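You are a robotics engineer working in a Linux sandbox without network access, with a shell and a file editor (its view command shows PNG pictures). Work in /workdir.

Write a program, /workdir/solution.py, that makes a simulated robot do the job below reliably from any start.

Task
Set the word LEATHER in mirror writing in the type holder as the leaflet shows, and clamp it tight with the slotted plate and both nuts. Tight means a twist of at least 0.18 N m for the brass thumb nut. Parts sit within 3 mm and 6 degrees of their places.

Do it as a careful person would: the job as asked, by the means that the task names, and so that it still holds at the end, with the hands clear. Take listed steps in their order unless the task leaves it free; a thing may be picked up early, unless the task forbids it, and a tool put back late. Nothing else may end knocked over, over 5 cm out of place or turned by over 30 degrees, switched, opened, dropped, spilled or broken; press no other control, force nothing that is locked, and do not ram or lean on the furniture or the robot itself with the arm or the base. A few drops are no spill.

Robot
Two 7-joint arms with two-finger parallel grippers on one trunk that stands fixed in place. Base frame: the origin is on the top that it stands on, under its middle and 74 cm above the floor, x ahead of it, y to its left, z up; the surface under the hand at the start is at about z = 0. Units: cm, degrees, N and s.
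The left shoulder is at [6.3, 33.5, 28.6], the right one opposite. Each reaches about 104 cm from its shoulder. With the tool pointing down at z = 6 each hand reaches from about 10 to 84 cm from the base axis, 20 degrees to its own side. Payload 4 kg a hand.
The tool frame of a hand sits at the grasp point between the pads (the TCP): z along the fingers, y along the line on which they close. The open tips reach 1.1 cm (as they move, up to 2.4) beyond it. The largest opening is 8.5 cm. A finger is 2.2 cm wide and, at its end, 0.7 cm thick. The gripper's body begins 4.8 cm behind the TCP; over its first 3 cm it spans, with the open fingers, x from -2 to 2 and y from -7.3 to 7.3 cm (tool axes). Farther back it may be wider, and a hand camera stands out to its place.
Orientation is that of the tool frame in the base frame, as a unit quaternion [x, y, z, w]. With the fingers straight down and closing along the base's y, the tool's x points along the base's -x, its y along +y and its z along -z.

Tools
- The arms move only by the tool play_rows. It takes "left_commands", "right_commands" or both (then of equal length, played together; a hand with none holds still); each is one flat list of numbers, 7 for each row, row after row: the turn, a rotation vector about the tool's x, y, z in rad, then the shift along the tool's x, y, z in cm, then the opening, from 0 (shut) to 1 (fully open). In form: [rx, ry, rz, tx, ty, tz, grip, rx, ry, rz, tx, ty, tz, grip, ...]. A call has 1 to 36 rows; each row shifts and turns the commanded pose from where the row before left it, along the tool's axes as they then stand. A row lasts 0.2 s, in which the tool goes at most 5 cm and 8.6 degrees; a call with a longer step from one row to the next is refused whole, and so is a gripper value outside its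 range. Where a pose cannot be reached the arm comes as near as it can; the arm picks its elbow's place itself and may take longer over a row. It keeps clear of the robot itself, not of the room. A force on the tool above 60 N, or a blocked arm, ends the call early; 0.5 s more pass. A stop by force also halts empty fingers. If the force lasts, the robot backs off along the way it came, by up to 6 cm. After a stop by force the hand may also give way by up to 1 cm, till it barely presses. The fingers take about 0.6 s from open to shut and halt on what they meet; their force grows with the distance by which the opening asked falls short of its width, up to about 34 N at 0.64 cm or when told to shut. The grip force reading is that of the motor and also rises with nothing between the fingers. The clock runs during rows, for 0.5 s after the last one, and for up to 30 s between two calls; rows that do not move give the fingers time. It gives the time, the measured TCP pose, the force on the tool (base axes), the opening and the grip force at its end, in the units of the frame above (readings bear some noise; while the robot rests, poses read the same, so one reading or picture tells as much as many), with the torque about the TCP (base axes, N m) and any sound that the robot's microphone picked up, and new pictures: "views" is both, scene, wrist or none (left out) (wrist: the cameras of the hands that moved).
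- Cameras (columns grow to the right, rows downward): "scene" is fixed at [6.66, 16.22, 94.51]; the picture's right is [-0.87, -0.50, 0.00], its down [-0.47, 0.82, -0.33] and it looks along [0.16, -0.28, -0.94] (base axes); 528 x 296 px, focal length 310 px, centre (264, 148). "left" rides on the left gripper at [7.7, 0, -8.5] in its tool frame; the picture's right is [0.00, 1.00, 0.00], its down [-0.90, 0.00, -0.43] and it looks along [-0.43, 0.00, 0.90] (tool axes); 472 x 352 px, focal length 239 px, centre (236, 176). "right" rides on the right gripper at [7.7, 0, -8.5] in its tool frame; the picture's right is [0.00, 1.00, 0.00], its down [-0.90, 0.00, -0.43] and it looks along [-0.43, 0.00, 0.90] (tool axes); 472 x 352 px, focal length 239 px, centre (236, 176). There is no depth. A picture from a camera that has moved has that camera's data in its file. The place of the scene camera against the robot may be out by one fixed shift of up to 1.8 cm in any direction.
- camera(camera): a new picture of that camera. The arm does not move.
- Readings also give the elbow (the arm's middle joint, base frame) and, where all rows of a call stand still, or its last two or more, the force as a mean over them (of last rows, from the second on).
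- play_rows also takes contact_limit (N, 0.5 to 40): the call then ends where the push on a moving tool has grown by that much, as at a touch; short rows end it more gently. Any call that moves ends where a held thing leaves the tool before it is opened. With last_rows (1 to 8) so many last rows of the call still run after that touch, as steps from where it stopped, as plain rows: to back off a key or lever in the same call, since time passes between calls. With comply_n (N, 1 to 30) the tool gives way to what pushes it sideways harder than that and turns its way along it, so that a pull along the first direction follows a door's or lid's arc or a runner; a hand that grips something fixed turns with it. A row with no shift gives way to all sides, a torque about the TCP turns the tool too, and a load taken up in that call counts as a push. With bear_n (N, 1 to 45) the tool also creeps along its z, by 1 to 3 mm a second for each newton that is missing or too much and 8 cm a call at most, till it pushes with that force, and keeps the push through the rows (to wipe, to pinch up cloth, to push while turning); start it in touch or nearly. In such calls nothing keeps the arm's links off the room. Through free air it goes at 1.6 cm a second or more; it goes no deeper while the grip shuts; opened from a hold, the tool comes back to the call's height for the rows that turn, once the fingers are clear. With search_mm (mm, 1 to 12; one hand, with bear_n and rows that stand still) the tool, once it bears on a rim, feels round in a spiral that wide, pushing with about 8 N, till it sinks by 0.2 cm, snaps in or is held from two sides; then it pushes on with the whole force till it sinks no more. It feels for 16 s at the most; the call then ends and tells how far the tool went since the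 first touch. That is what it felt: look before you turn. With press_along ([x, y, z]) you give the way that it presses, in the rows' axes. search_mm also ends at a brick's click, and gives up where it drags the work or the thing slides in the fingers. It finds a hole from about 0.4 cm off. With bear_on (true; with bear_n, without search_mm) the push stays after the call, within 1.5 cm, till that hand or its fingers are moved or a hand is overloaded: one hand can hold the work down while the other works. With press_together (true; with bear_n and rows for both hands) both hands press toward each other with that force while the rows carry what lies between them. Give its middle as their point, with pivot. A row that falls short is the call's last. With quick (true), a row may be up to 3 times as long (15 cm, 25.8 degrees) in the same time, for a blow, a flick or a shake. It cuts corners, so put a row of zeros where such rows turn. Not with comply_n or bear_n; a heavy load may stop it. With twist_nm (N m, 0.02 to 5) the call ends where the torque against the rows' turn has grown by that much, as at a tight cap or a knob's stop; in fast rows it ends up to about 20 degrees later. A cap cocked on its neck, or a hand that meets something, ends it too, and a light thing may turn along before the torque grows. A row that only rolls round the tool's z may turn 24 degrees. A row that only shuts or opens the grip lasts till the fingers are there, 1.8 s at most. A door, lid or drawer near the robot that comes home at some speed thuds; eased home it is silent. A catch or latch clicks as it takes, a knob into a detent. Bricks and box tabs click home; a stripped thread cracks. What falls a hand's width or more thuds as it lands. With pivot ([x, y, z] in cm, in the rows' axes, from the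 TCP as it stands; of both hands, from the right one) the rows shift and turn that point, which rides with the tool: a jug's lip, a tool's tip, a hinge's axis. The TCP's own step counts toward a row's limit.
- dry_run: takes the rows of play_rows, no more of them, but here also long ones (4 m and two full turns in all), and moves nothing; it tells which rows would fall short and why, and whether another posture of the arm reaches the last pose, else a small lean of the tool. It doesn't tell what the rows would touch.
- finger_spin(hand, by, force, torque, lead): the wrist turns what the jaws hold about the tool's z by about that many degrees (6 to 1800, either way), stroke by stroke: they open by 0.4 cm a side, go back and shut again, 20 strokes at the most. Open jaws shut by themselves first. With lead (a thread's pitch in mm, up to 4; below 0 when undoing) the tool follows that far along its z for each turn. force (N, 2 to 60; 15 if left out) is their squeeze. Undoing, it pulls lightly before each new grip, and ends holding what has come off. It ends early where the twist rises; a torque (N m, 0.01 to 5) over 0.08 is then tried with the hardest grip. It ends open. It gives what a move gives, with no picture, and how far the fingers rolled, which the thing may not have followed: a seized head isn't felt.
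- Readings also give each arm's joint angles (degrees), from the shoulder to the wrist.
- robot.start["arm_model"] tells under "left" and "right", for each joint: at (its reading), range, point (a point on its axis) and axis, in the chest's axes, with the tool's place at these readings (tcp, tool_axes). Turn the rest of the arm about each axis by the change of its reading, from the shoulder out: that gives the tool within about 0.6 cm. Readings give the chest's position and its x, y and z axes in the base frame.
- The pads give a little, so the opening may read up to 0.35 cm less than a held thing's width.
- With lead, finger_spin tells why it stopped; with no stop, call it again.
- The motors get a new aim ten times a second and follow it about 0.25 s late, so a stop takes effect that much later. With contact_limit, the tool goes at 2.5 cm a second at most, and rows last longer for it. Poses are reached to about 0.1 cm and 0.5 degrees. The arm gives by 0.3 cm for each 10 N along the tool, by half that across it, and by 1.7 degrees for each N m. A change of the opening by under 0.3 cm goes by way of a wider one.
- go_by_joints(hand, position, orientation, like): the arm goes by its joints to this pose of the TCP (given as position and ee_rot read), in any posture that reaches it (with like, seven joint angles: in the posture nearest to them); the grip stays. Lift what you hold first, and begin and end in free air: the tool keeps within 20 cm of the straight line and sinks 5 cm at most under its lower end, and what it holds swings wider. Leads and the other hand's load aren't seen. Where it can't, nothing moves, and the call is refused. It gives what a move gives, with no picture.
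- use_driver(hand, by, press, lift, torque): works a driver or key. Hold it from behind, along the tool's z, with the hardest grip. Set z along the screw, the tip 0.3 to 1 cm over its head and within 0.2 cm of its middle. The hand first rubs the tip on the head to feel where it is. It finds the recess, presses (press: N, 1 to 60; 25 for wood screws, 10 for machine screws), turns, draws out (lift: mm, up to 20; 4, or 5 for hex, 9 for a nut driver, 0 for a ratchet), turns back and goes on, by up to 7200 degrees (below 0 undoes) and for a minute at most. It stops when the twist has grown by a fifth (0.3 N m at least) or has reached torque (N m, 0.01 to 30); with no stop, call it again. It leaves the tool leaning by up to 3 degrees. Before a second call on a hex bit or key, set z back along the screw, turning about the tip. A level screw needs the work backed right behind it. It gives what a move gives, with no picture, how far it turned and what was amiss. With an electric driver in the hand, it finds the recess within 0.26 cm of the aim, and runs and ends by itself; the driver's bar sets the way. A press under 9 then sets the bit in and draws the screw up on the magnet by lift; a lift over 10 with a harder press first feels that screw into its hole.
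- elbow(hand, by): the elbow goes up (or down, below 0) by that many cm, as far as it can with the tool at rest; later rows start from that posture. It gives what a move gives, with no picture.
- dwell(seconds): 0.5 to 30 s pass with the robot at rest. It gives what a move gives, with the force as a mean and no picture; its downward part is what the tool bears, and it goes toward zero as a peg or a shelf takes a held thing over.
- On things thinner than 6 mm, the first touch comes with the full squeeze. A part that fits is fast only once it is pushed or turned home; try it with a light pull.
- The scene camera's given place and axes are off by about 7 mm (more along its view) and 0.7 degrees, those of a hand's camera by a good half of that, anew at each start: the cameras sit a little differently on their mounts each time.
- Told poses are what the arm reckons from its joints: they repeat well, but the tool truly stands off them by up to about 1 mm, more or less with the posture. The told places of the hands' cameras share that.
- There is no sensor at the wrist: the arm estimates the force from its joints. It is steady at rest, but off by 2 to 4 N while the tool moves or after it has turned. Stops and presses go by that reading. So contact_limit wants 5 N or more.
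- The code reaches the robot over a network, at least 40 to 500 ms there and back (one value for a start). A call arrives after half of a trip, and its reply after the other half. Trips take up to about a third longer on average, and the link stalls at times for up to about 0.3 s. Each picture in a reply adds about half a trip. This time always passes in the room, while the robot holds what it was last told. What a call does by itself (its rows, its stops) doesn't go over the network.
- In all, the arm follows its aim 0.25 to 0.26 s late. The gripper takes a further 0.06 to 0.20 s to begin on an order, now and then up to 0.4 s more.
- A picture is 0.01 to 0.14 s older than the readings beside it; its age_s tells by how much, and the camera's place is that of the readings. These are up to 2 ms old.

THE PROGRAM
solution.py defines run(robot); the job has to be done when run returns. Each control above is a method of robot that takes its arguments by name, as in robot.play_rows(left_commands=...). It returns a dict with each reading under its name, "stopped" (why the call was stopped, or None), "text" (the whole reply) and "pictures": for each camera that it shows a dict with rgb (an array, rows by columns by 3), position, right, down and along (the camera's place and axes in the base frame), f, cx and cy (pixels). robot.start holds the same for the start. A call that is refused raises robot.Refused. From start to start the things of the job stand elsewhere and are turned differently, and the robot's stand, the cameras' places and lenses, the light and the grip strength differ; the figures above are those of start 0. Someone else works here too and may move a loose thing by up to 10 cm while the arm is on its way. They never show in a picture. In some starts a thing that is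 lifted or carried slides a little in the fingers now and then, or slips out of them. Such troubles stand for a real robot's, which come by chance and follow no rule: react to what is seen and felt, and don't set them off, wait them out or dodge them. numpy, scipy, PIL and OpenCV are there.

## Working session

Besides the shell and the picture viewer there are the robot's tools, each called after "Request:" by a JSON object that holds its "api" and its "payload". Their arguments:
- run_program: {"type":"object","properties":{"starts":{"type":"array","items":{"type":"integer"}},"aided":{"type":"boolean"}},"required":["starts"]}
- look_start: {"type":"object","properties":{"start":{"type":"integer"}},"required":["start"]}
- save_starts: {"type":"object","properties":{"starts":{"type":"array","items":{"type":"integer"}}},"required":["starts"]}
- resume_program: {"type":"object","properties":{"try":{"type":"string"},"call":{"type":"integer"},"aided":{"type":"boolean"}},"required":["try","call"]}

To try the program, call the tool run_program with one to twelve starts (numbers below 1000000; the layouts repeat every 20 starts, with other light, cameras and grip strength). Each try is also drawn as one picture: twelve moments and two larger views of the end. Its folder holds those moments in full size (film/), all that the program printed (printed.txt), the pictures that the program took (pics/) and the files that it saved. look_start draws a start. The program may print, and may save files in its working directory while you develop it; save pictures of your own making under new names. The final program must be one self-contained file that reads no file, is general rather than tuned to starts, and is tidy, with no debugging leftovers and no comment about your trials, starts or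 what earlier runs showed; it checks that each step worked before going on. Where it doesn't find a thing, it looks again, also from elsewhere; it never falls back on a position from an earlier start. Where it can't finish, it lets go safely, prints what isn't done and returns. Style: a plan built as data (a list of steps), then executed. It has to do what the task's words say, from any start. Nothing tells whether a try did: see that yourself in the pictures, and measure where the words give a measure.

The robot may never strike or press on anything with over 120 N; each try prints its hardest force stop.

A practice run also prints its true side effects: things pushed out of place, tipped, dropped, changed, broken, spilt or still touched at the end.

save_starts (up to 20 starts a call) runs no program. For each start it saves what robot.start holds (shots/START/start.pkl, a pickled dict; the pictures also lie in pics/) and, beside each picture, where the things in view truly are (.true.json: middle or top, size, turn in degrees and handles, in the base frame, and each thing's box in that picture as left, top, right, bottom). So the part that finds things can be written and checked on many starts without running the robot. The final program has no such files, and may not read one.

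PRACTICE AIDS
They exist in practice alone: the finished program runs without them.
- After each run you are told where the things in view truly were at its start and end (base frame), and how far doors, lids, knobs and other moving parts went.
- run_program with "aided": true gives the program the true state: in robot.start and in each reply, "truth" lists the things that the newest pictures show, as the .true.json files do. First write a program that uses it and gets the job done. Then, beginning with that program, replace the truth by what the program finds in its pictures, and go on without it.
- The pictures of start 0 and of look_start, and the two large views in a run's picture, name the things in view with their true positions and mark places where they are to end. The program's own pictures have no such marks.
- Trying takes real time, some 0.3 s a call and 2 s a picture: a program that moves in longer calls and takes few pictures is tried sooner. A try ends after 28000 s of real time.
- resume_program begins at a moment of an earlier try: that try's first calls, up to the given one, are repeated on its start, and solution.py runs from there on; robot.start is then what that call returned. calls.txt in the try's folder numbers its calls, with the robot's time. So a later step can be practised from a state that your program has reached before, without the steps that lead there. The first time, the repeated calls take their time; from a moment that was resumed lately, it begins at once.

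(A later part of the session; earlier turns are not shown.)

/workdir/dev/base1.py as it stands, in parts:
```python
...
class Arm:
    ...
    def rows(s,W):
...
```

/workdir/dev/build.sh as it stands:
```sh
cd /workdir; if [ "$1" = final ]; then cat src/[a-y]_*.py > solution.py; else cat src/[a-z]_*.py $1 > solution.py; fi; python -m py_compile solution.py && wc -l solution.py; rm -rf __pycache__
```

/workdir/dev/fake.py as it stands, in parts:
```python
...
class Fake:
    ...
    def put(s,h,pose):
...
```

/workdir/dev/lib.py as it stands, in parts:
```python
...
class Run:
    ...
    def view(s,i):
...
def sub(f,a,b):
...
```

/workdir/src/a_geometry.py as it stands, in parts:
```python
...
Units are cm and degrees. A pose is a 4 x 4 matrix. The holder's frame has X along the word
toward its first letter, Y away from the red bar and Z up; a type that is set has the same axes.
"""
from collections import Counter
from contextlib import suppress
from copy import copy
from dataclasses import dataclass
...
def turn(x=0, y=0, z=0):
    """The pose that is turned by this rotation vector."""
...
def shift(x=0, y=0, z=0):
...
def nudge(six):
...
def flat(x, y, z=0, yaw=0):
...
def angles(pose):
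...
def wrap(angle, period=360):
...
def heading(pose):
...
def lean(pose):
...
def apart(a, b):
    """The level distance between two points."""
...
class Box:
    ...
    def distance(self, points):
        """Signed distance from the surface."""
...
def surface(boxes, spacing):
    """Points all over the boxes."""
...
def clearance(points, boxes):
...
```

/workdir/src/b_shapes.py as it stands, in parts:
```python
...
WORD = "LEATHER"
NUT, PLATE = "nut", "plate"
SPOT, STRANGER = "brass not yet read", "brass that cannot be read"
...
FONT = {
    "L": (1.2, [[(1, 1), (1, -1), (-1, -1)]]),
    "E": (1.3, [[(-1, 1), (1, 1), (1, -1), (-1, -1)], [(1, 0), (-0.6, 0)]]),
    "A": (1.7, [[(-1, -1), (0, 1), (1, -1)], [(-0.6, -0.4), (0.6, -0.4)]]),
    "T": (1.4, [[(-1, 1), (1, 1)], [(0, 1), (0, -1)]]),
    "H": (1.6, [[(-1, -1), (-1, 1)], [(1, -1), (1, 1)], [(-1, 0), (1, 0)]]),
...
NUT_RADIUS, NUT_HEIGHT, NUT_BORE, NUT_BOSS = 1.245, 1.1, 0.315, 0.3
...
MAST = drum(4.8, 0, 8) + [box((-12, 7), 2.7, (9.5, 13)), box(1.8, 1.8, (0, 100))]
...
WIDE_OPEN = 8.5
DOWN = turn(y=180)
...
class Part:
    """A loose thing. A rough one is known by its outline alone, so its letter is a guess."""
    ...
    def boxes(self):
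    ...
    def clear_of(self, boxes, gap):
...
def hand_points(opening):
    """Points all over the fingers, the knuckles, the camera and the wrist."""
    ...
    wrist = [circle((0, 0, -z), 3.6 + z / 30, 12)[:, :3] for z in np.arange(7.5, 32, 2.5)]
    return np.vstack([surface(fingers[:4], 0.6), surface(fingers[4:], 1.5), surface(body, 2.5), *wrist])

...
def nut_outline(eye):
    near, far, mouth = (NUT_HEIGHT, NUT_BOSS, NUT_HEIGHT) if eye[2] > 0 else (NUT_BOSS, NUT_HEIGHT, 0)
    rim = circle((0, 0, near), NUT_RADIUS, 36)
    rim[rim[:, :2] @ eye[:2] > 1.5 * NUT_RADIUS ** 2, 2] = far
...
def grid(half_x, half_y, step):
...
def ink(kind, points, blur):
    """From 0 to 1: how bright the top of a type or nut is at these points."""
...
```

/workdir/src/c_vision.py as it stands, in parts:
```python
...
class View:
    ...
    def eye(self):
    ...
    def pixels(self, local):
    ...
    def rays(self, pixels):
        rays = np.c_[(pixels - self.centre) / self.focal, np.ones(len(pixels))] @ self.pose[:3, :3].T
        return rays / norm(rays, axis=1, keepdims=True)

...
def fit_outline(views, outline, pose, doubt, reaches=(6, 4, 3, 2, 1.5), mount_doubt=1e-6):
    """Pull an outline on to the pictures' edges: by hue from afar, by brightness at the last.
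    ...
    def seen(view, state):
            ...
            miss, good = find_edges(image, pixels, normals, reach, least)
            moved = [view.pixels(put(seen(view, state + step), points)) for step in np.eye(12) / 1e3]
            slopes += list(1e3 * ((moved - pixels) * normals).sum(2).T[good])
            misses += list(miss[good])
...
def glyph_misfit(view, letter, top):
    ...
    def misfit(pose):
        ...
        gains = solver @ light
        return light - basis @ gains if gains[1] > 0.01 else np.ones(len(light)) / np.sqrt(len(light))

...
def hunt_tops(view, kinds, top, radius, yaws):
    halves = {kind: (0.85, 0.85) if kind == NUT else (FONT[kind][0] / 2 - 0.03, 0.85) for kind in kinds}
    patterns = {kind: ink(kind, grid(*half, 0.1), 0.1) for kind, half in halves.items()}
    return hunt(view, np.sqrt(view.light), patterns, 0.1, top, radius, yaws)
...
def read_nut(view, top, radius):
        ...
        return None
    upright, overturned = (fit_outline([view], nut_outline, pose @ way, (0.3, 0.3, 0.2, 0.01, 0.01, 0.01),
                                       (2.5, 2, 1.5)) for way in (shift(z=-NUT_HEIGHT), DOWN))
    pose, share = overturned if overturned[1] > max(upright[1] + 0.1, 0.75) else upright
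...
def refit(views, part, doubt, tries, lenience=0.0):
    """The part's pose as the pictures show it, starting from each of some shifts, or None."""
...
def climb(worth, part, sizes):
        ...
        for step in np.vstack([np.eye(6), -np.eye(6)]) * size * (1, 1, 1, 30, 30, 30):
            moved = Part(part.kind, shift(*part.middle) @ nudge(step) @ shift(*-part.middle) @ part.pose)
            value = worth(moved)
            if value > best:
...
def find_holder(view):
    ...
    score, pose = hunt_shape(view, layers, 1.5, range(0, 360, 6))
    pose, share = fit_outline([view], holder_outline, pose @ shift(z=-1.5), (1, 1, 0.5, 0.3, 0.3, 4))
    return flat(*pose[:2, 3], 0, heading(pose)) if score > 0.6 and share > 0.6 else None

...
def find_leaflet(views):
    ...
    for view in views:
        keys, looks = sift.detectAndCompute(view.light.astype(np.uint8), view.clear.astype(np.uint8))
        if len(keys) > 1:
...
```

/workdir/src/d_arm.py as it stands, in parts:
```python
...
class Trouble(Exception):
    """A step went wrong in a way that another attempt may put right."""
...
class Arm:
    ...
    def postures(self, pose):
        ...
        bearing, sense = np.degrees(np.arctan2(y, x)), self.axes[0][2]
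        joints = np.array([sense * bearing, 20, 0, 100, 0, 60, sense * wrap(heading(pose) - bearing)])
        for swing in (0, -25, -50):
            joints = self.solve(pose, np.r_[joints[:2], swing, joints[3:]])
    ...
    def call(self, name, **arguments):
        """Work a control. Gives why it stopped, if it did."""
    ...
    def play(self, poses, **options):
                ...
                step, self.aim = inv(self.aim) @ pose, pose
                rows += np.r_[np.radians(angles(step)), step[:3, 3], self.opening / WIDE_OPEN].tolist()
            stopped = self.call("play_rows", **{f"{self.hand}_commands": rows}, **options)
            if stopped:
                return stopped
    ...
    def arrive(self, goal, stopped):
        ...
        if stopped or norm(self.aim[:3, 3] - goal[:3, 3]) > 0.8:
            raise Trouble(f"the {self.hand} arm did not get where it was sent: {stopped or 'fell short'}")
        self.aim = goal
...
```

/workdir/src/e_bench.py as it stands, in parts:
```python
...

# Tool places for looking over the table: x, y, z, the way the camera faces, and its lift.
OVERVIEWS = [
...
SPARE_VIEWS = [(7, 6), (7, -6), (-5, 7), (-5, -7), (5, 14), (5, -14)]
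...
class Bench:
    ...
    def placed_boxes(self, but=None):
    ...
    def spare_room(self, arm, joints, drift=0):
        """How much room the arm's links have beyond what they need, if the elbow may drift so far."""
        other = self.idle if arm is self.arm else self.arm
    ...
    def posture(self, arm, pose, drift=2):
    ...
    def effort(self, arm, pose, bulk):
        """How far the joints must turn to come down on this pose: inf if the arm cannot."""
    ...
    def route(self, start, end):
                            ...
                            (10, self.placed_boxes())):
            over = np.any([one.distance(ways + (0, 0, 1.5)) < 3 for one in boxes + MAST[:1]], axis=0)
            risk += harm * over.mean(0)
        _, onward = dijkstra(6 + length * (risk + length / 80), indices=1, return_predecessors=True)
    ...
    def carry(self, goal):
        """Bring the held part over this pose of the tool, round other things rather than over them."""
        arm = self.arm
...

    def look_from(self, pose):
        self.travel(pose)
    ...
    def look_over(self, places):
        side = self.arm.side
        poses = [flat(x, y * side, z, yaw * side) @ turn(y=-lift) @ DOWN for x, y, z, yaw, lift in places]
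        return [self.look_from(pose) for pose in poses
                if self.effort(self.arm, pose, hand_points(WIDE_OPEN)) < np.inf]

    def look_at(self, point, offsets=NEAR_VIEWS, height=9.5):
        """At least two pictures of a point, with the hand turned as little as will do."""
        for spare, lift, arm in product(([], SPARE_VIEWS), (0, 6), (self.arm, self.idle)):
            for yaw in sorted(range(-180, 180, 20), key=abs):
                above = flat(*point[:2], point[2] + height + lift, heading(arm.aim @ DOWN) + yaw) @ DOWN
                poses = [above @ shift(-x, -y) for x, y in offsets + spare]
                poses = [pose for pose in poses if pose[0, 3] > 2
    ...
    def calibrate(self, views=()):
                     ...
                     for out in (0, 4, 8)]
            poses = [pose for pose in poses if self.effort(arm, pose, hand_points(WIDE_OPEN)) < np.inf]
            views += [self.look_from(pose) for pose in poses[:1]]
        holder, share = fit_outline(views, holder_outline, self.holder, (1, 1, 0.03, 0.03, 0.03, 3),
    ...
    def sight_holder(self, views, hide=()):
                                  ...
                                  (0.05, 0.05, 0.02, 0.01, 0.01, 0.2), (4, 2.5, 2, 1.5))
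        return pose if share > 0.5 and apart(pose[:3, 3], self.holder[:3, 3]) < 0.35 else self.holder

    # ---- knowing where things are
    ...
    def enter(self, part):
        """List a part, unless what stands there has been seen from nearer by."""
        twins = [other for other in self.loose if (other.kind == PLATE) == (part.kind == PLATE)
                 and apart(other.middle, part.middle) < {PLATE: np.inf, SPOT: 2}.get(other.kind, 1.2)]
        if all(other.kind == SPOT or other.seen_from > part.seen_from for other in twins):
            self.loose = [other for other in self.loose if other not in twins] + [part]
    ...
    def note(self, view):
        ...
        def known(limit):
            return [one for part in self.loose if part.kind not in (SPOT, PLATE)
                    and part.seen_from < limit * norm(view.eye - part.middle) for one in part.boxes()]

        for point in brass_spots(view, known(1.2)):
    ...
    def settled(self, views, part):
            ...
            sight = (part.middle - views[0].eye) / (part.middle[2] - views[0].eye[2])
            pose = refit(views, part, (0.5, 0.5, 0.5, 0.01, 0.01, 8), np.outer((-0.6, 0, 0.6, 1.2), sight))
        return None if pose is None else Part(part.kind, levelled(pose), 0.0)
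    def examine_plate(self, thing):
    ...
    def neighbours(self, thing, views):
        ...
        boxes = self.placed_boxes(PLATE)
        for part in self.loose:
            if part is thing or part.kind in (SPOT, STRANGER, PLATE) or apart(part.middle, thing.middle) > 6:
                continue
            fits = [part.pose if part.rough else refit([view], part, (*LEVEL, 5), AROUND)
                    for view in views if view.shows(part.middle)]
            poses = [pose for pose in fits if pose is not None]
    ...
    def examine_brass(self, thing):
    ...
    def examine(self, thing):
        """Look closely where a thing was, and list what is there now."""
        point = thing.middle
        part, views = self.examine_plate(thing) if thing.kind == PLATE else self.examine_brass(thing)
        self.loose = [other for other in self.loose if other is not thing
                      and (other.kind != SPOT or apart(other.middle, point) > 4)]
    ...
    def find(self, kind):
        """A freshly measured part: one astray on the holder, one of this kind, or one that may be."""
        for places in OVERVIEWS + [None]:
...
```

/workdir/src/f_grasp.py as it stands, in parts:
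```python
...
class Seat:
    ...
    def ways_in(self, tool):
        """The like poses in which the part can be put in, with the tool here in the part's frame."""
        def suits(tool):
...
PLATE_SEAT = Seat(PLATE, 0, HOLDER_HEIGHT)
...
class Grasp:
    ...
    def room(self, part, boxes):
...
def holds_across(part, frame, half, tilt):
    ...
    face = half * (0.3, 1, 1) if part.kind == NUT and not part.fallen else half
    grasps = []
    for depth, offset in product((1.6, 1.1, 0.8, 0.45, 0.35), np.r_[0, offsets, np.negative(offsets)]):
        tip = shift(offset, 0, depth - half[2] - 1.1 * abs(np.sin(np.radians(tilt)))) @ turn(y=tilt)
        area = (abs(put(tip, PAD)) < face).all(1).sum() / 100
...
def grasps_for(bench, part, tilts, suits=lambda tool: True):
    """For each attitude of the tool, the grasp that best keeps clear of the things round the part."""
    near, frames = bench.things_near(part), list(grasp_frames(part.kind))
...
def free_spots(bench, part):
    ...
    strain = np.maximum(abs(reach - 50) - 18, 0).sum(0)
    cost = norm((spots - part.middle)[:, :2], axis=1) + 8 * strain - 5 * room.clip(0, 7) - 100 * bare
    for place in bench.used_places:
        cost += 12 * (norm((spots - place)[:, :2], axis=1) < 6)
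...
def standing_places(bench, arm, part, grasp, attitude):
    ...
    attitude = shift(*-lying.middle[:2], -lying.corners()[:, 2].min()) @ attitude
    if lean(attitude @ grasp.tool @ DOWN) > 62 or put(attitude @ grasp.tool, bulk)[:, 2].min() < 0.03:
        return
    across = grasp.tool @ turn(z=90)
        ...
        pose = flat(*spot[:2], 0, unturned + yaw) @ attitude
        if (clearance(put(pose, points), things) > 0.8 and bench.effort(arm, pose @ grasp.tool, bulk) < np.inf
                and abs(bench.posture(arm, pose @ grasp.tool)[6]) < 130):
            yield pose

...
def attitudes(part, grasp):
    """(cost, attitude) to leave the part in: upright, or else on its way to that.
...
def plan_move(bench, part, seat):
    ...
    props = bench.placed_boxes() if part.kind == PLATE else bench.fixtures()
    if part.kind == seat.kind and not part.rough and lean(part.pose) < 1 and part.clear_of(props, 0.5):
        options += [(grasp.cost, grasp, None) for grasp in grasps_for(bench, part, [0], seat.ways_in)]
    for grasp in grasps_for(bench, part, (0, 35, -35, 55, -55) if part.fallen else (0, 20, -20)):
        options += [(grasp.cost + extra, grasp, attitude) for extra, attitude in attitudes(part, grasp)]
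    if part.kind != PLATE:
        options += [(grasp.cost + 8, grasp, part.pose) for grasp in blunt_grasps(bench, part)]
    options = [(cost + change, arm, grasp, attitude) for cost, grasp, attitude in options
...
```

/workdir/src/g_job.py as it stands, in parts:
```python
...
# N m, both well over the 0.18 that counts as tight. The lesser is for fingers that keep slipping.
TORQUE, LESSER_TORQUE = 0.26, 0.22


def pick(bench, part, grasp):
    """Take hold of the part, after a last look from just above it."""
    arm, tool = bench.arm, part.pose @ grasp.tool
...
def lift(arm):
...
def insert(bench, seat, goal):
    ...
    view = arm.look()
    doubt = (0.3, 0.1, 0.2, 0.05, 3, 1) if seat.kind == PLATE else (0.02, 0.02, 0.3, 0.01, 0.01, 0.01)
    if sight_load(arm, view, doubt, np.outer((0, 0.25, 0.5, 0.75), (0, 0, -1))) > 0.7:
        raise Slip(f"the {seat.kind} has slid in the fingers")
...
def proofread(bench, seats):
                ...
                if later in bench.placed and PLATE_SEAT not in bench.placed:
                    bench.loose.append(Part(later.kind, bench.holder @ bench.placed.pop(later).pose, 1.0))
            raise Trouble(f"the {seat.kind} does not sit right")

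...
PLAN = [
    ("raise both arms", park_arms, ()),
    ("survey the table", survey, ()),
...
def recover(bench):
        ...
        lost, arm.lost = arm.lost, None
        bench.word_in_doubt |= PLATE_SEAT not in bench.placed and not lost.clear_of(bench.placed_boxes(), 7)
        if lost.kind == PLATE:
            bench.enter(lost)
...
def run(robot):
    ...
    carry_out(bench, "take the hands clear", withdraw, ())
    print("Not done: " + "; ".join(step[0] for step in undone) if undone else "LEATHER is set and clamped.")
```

```bash
cd /workdir/dev; cp -r ../src /tmp/src_v3; python - <<'EOF'
from lib import *
sub('a_','''toward its first letter, Y away from the red bar and Z up; a type that is set has the same axes.
''','''toward its first letter, Y away from the red bar and Z up; a type that is set has the same axes.
A doubt tells how far a pose may be out: three shifts, then three turns, in the pose's own axes.

The steps are listed in PLAN, near the end. Each is checked by sight or by feel before the next.
''')
sub('b_','''    return np.vstack([surface(fingers[:4], 0.6), surface(fingers[4:], 1.5), surface(body, 2.5), *wrist])''',
'''    hand = [surface(fingers[:4], 0.6), surface(fingers[4:], 1.5), surface(body, 2.5)]
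    return np.vstack(hand + wrist)''')
sub('b_','''    near, far, mouth = (NUT_HEIGHT, NUT_BOSS, NUT_HEIGHT) if eye[2] > 0 else (NUT_BOSS, NUT_HEIGHT, 0)
''','''    near, far, mouth = NUT_HEIGHT, NUT_BOSS, NUT_HEIGHT
    if eye[2] <= 0:
        near, far, mouth = NUT_BOSS, NUT_HEIGHT, 0
''')
sub('c_','''        rays = np.c_[(pixels - self.centre) / self.focal, np.ones(len(pixels))] @ self.pose[:3, :3].T
        return rays / norm(rays, axis=1, keepdims=True)''','''        rays = np.c_[(pixels - self.centre) / self.focal, np.ones(len(pixels))]
        return rays @ self.pose[:3, :3].T / norm(rays, axis=1, keepdims=True)''')
sub('c_','''            moved = [view.pixels(put(seen(view, state + step), points)) for step in np.eye(12) / 1e3]''',
'''            moved = [view.pixels(put(seen(view, state + step), points))
                     for step in np.eye(12) / 1e3]''')
sub('c_','''        return light - basis @ gains if gains[1] > 0.01 else np.ones(len(light)) / np.sqrt(len(light))''',
'''        return light - basis @ gains if gains[1] > 0.01 else np.full(len(light), len(light) ** -0.5)''')
sub('c_','''    halves = {kind: (0.85, 0.85) if kind == NUT else (FONT[kind][0] / 2 - 0.03, 0.85) for kind in kinds}
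    patterns = {kind: ink(kind, grid(*half, 0.1), 0.1) for kind, half in halves.items()}''',
'''    halves = {kind: 0.85 if kind == NUT else FONT[kind][0] / 2 - 0.03 for kind in kinds}
    patterns = {kind: ink(kind, grid(half, 0.85, 0.1), 0.1) for kind, half in halves.items()}''')
sub('c_','''    upright, overturned = (fit_outline([view], nut_outline, pose @ way, (0.3, 0.3, 0.2, 0.01, 0.01, 0.01),
                                       (2.5, 2, 1.5)) for way in (shift(z=-NUT_HEIGHT), DOWN))''',
'''    doubt = (0.3, 0.3, 0.2, 0.01, 0.01, 0.01)
    upright, overturned = (fit_outline([view], nut_outline, pose @ way, doubt, (2.5, 2, 1.5))
                           for way in (shift(z=-NUT_HEIGHT), DOWN))''')
sub('c_','''            moved = Part(part.kind, shift(*part.middle) @ nudge(step) @ shift(*-part.middle) @ part.pose)
''','''            change = shift(*part.middle) @ nudge(step) @ shift(*-part.middle)
            moved = Part(part.kind, change @ part.pose)
''')
sub('c_','''    pose, share = fit_outline([view], holder_outline, pose @ shift(z=-1.5), (1, 1, 0.5, 0.3, 0.3, 4))''',
'''    pose, share = fit_outline([view], holder_outline, pose @ shift(z=-1.5),
                              (1, 1, 0.5, 0.3, 0.3, 4))''')
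sub('c_','''sift.detectAndCompute(view.light.astype(np.uint8), view.clear.astype(np.uint8))''','''sift.detectAndCompute(np.uint8(view.light), np.uint8(view.clear))''')
sub('d_','''        joints = np.array([sense * bearing, 20, 0, 100, 0, 60, sense * wrap(heading(pose) - bearing)])
''','''        roll = wrap(heading(pose) - bearing)
        joints = np.array([sense * bearing, 20, 0, 100, 0, 60, sense * roll])
''')
sub('d_','''                rows += np.r_[np.radians(angles(step)), step[:3, 3], self.opening / WIDE_OPEN].tolist()
            stopped = self.call("play_rows", **{f"{self.hand}_commands": rows}, **options)
''','''                rows.append(np.r_[np.radians(angles(step)), step[:3, 3], self.opening / WIDE_OPEN])
            commands = {f"{self.hand}_commands": np.hstack(rows).tolist()}
            stopped = self.call("play_rows", **commands, **options)
''')
sub('d_','''            raise Trouble(f"the {self.hand} arm did not get where it was sent: {stopped or 'fell short'}")''',
'''            raise Trouble(f"the {self.hand} arm did not arrive: {stopped or 'it fell short'}")''')
sub('e_','''"""How much room the arm's links have beyond what they need, if the elbow may drift so far."""''','''"""The room that the arm's links have to spare, if the elbow may drift so far."""''')
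sub('e_','''            over = np.any([one.distance(ways + (0, 0, 1.5)) < 3 for one in boxes + MAST[:1]], axis=0)
            risk += harm * over.mean(0)''','''            over = [one.distance(ways + (0, 0, 1.5)) < 3 for one in boxes + MAST[:1]]
            risk += harm * np.any(over, axis=0).mean(0)''')
sub('e_','''"""Bring the held part over this pose of the tool, round other things rather than over them."""''','''"""Bring the held part over this pose of the tool, going round other things."""''')
sub('e_','''        poses = [flat(x, y * side, z, yaw * side) @ turn(y=-lift) @ DOWN for x, y, z, yaw, lift in places]
        return [self.look_from(pose) for pose in poses
                if self.effort(self.arm, pose, hand_points(WIDE_OPEN)) < np.inf]
''','''        poses = [flat(x, y * side, z, yaw * side) @ turn(y=-tilt) @ DOWN
                 for x, y, z, yaw, tilt in places]
        return [self.look_from(pose) for pose in poses if self.can_look_from(pose)]
''')
sub('e_','the way the camera faces, and its lift.','the way the camera faces, and its tilt.')
sub('e_','''    def look_from(self, pose):''','''    def can_look_from(self, pose):
        return self.effort(self.arm, pose, hand_points(WIDE_OPEN)) < np.inf

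    def look_from(self, pose):''')
sub('e_','''        for spare, lift, arm in product(([], SPARE_VIEWS), (0, 6), (self.arm, self.idle)):
            for yaw in sorted(range(-180, 180, 20), key=abs):
                above = flat(*point[:2], point[2] + height + lift, heading(arm.aim @ DOWN) + yaw) @ DOWN
''','''        heights = point[2] + height, point[2] + height + 6
        for spare, z, arm in product(([], SPARE_VIEWS), heights, (self.arm, self.idle)):
            for yaw in sorted(range(-180, 180, 20), key=abs):
                above = flat(*point[:2], z, heading(arm.aim @ DOWN) + yaw) @ DOWN
''')
sub('e_','''            poses = [pose for pose in poses if self.effort(arm, pose, hand_points(WIDE_OPEN)) < np.inf]
''','''            poses = [pose for pose in poses if self.can_look_from(pose)]
''')
sub('e_','''        return pose if share > 0.5 and apart(pose[:3, 3], self.holder[:3, 3]) < 0.35 else self.holder
''','''        likely = share > 0.5 and apart(pose[:3, 3], self.holder[:3, 3]) < 0.35
        return pose if likely else self.holder
''')
sub('e_','''        twins = [other for other in self.loose if (other.kind == PLATE) == (part.kind == PLATE)
                 and apart(other.middle, part.middle) < {PLATE: np.inf, SPOT: 2}.get(other.kind, 1.2)]
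''','''        within = {PLATE: np.inf, SPOT: 2}
        twins = [other for other in self.loose if (other.kind == PLATE) == (part.kind == PLATE)
                 and apart(other.middle, part.middle) < within.get(other.kind, 1.2)]
''')
sub('e_','''                    and part.seen_from < limit * norm(view.eye - part.middle) for one in part.boxes()]''',
'''                    and part.seen_from < limit * norm(view.eye - part.middle)
                    for one in part.boxes()]''')
sub('e_','''            pose = refit(views, part, (0.5, 0.5, 0.5, 0.01, 0.01, 8), np.outer((-0.6, 0, 0.6, 1.2), sight))''',
'''            tries = np.outer((-0.6, 0, 0.6, 1.2), sight)
            pose = refit(views, part, (0.5, 0.5, 0.5, 0.01, 0.01, 8), tries)''')
sub('e_','''        for part in self.loose:
            if part is thing or part.kind in (SPOT, STRANGER, PLATE) or apart(part.middle, thing.middle) > 6:
                continue
''','''        for part in self.loose:
            near = part is not thing and apart(part.middle, thing.middle) <= 6
            if not near or part.kind in (SPOT, STRANGER, PLATE):
                continue
''')
sub('e_','''        point = thing.middle
        part, views = self.examine_plate(thing) if thing.kind == PLATE else self.examine_brass(thing)
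''','''        point = thing.middle
        part, views = (self.examine_plate if thing.kind == PLATE else self.examine_brass)(thing)
''')
sub('e_','''"""A freshly measured part: one astray on the holder, one of this kind, or one that may be."""''','''"""A freshly measured part: one astray on the holder, or one that may be of this kind."""''')
sub('f_','''"""The like poses in which the part can be put in, with the tool here in the part's frame."""''','''"""The like poses that the part can be put in with, given the tool in the part's frame."""''')
sub('f_','''    grasps = []
    for depth, offset in product((1.6, 1.1, 0.8, 0.45, 0.35), np.r_[0, offsets, np.negative(offsets)]):
''','''    depths, grasps = (1.6, 1.1, 0.8, 0.45, 0.35), []
    for depth, offset in product(depths, np.r_[0, offsets, np.negative(offsets)]):
''')
sub('f_','''"""For each attitude of the tool, the grasp that best keeps clear of the things round the part."""''','''"""For each attitude of the tool, the grasp that best keeps clear of the things nearby."""''')
sub('f_','''    cost = norm((spots - part.middle)[:, :2], axis=1) + 8 * strain - 5 * room.clip(0, 7) - 100 * bare
''','''    distance = norm((spots - part.middle)[:, :2], axis=1)
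    cost = distance + 8 * strain - 5 * room.clip(0, 7) - 100 * bare
''')
sub('f_','''    if lean(attitude @ grasp.tool @ DOWN) > 62 or put(attitude @ grasp.tool, bulk)[:, 2].min() < 0.03:
''','''    tool = attitude @ grasp.tool
    if lean(tool @ DOWN) > 62 or put(tool, bulk)[:, 2].min() < 0.03:
''')
sub('f_','''        if (clearance(put(pose, points), things) > 0.8 and bench.effort(arm, pose @ grasp.tool, bulk) < np.inf
                and abs(bench.posture(arm, pose @ grasp.tool)[6]) < 130):
''','''        tool = pose @ grasp.tool
        if (clearance(put(pose, points), things) > 0.8 and bench.effort(arm, tool, bulk) < np.inf
                and abs(bench.posture(arm, tool)[6]) < 130):
''')
sub('f_','''    if part.kind == seat.kind and not part.rough and lean(part.pose) < 1 and part.clear_of(props, 0.5):
        options += [(grasp.cost, grasp, None) for grasp in grasps_for(bench, part, [0], seat.ways_in)]
''','''    ready = part.kind == seat.kind and not part.rough and lean(part.pose) < 1
    if ready and part.clear_of(props, 0.5):
        options += [(grasp.cost, grasp, None)
                    for grasp in grasps_for(bench, part, [0], seat.ways_in)]
''')
sub('f_','''        options += [(grasp.cost + extra, grasp, attitude) for extra, attitude in attitudes(part, grasp)]
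''','''        options += [(grasp.cost + extra, grasp, attitude)
                    for extra, attitude in attitudes(part, grasp)]
''')
sub('g_','''    doubt = (0.3, 0.1, 0.2, 0.05, 3, 1) if seat.kind == PLATE else (0.02, 0.02, 0.3, 0.01, 0.01, 0.01)
''','''    doubt = PLATE_IN_HAND if seat.kind == PLATE else BRASS_IN_HAND
''')
sub('g_','''TORQUE, LESSER_TORQUE = 0.26, 0.22
''','''TORQUE, LESSER_TORQUE = 0.26, 0.22
# Doubts about a part's pose in the fingers once it has been carried.
PLATE_IN_HAND = (0.3, 0.1, 0.2, 0.05, 3, 1)
BRASS_IN_HAND = (0.02, 0.02, 0.3, 0.01, 0.01, 0.01)
''')
sub('g_','''                    bench.loose.append(Part(later.kind, bench.holder @ bench.placed.pop(later).pose, 1.0))
''','''                    pose = bench.holder @ bench.placed.pop(later).pose
                    bench.loose.append(Part(later.kind, pose, 1.0))
''')
sub('g_','''        bench.word_in_doubt |= PLATE_SEAT not in bench.placed and not lost.clear_of(bench.placed_boxes(), 7)
''','''        if PLATE_SEAT not in bench.placed and not lost.clear_of(bench.placed_boxes(), 7):
            bench.word_in_doubt = True
''')
sub('g_','''    print("Not done: " + "; ".join(step[0] for step in undone) if undone else "LEATHER is set and clamped.")''',
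'''    if undone:
        print("Not done: " + "; ".join(name for name, _, _ in undone))
    else:
        print(f"{WORD} is set and clamped.")''')
EOF
cd ../src; awk 'length>100{print substr(FILENAME,1,1)FNR":"$0}' [a-y]*.py; cd ../dev
(timeout 570 python fake.py "[7,6,2,9,11,12]" "[('drop',2),('drop',5),('drop','nut')]" > /tmp/fa.txt 2>&1 &) ; timeout 570 python fake.py "[3,4,8,13,14,15,18,19]" "[('drop',4),('drop','plate'),('move',3)]" > /tmp/fb.txt 2>&1; sleep 5; cat /tmp/fa.txt /tmp/fb.txt | uniq -c | cut -c1-150 | grep -v "slipped out"
```

```text
      1 == 7
      1 LEATHER is set and clamped.
      1 sim 1399 real 103 calls 659 pics 168 grabs 20 hits 2
      1 == 6
      1 LEATHER is set and clamped.
      1 sim 1353 real 50 calls 609 pics 162 grabs 18 hits 1
      1 == 2
      1 LEATHER is set and clamped.
      1 sim 1363 real 83 calls 649 pics 168 grabs 20 hits 1
      1 == 9
      1 LEATHER is set and clamped.
      1 sim 1460 real 84 calls 693 pics 177 grabs 21 hits 2
      1 == 11
      1 LEATHER is set and clamped.
      1 sim 1286 real 59 calls 609 pics 156 grabs 19 hits 3
      1 == 12
      1 Trying to set the H type: the fingers did not close on the H
      1 LEATHER is set and clamped.
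      1 sim 1413 real 62 calls 657 pics 166 grabs 21 hits 1
      1 == 3
      1 Trying to set the T type: the T is no longer where it was
      1 LEATHER is set and clamped.
      1 sim 1137 real 53 calls 535 pics 138 grabs 16 hits 1
      1 == 4
      1 Trying to set the A type: the A is no longer where it was
      1 LEATHER is set and clamped.
      1 sim 1157 real 50 calls 515 pics 136 grabs 15 hits 2
      1 == 8
      1 Trying to set the A type: the A is no longer where it was
      1 LEATHER is set and clamped.
      1 sim 1240 real 52 calls 568 pics 150 grabs 16 hits 2
      1 == 13
      1 Trying to set the T type: the T is no longer where it was
      1 Trying to set the T type: the fingers did not close on the nut
      1 LEATHER is set and clamped.
      1 sim 1282 real 60 calls 588 pics 154 grabs 17 hits 2
      1 == 14
      1 Trying to set the A type: the A is no longer where it was
      2 Trying to lay on the slotted plate: the fingers did not close on the plate
      1 LEATHER is set and clamped.
      1 sim 1291 real 62 calls 608 pics 158 grabs 19 hits 1
      1 == 15
      1 Trying to set the T type: the T is no longer where it was
      1 LEATHER is set and clamped.
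      1 sim 1171 real 48 calls 544 pics 143 grabs 15 hits 2
      1 == 18
      1 Trying to set the A type: the A is no longer where it was
      1 Trying to set the R type: the left arm has no clear way
      5 Trying to lay on the slotted plate: there is no way to take hold of the plate
      1 Not done: lay on the slotted plate; start the right nut; start the left nut; tighten the left nut; tighten the right nut; try the left nut aga
      1 sim 838 real 59 calls 456 pics 126 grabs 14 hits 2
      1 == 19
      1 LEATHER is set and clamped.
      1 sim 1230 real 55 calls 585 pics 155 grabs 17 hits 2
```

```bash
cd /workdir; sh dev/build.sh final; cp solution.py /tmp/final_v3a.py
```

```text
1918 solution.py
```

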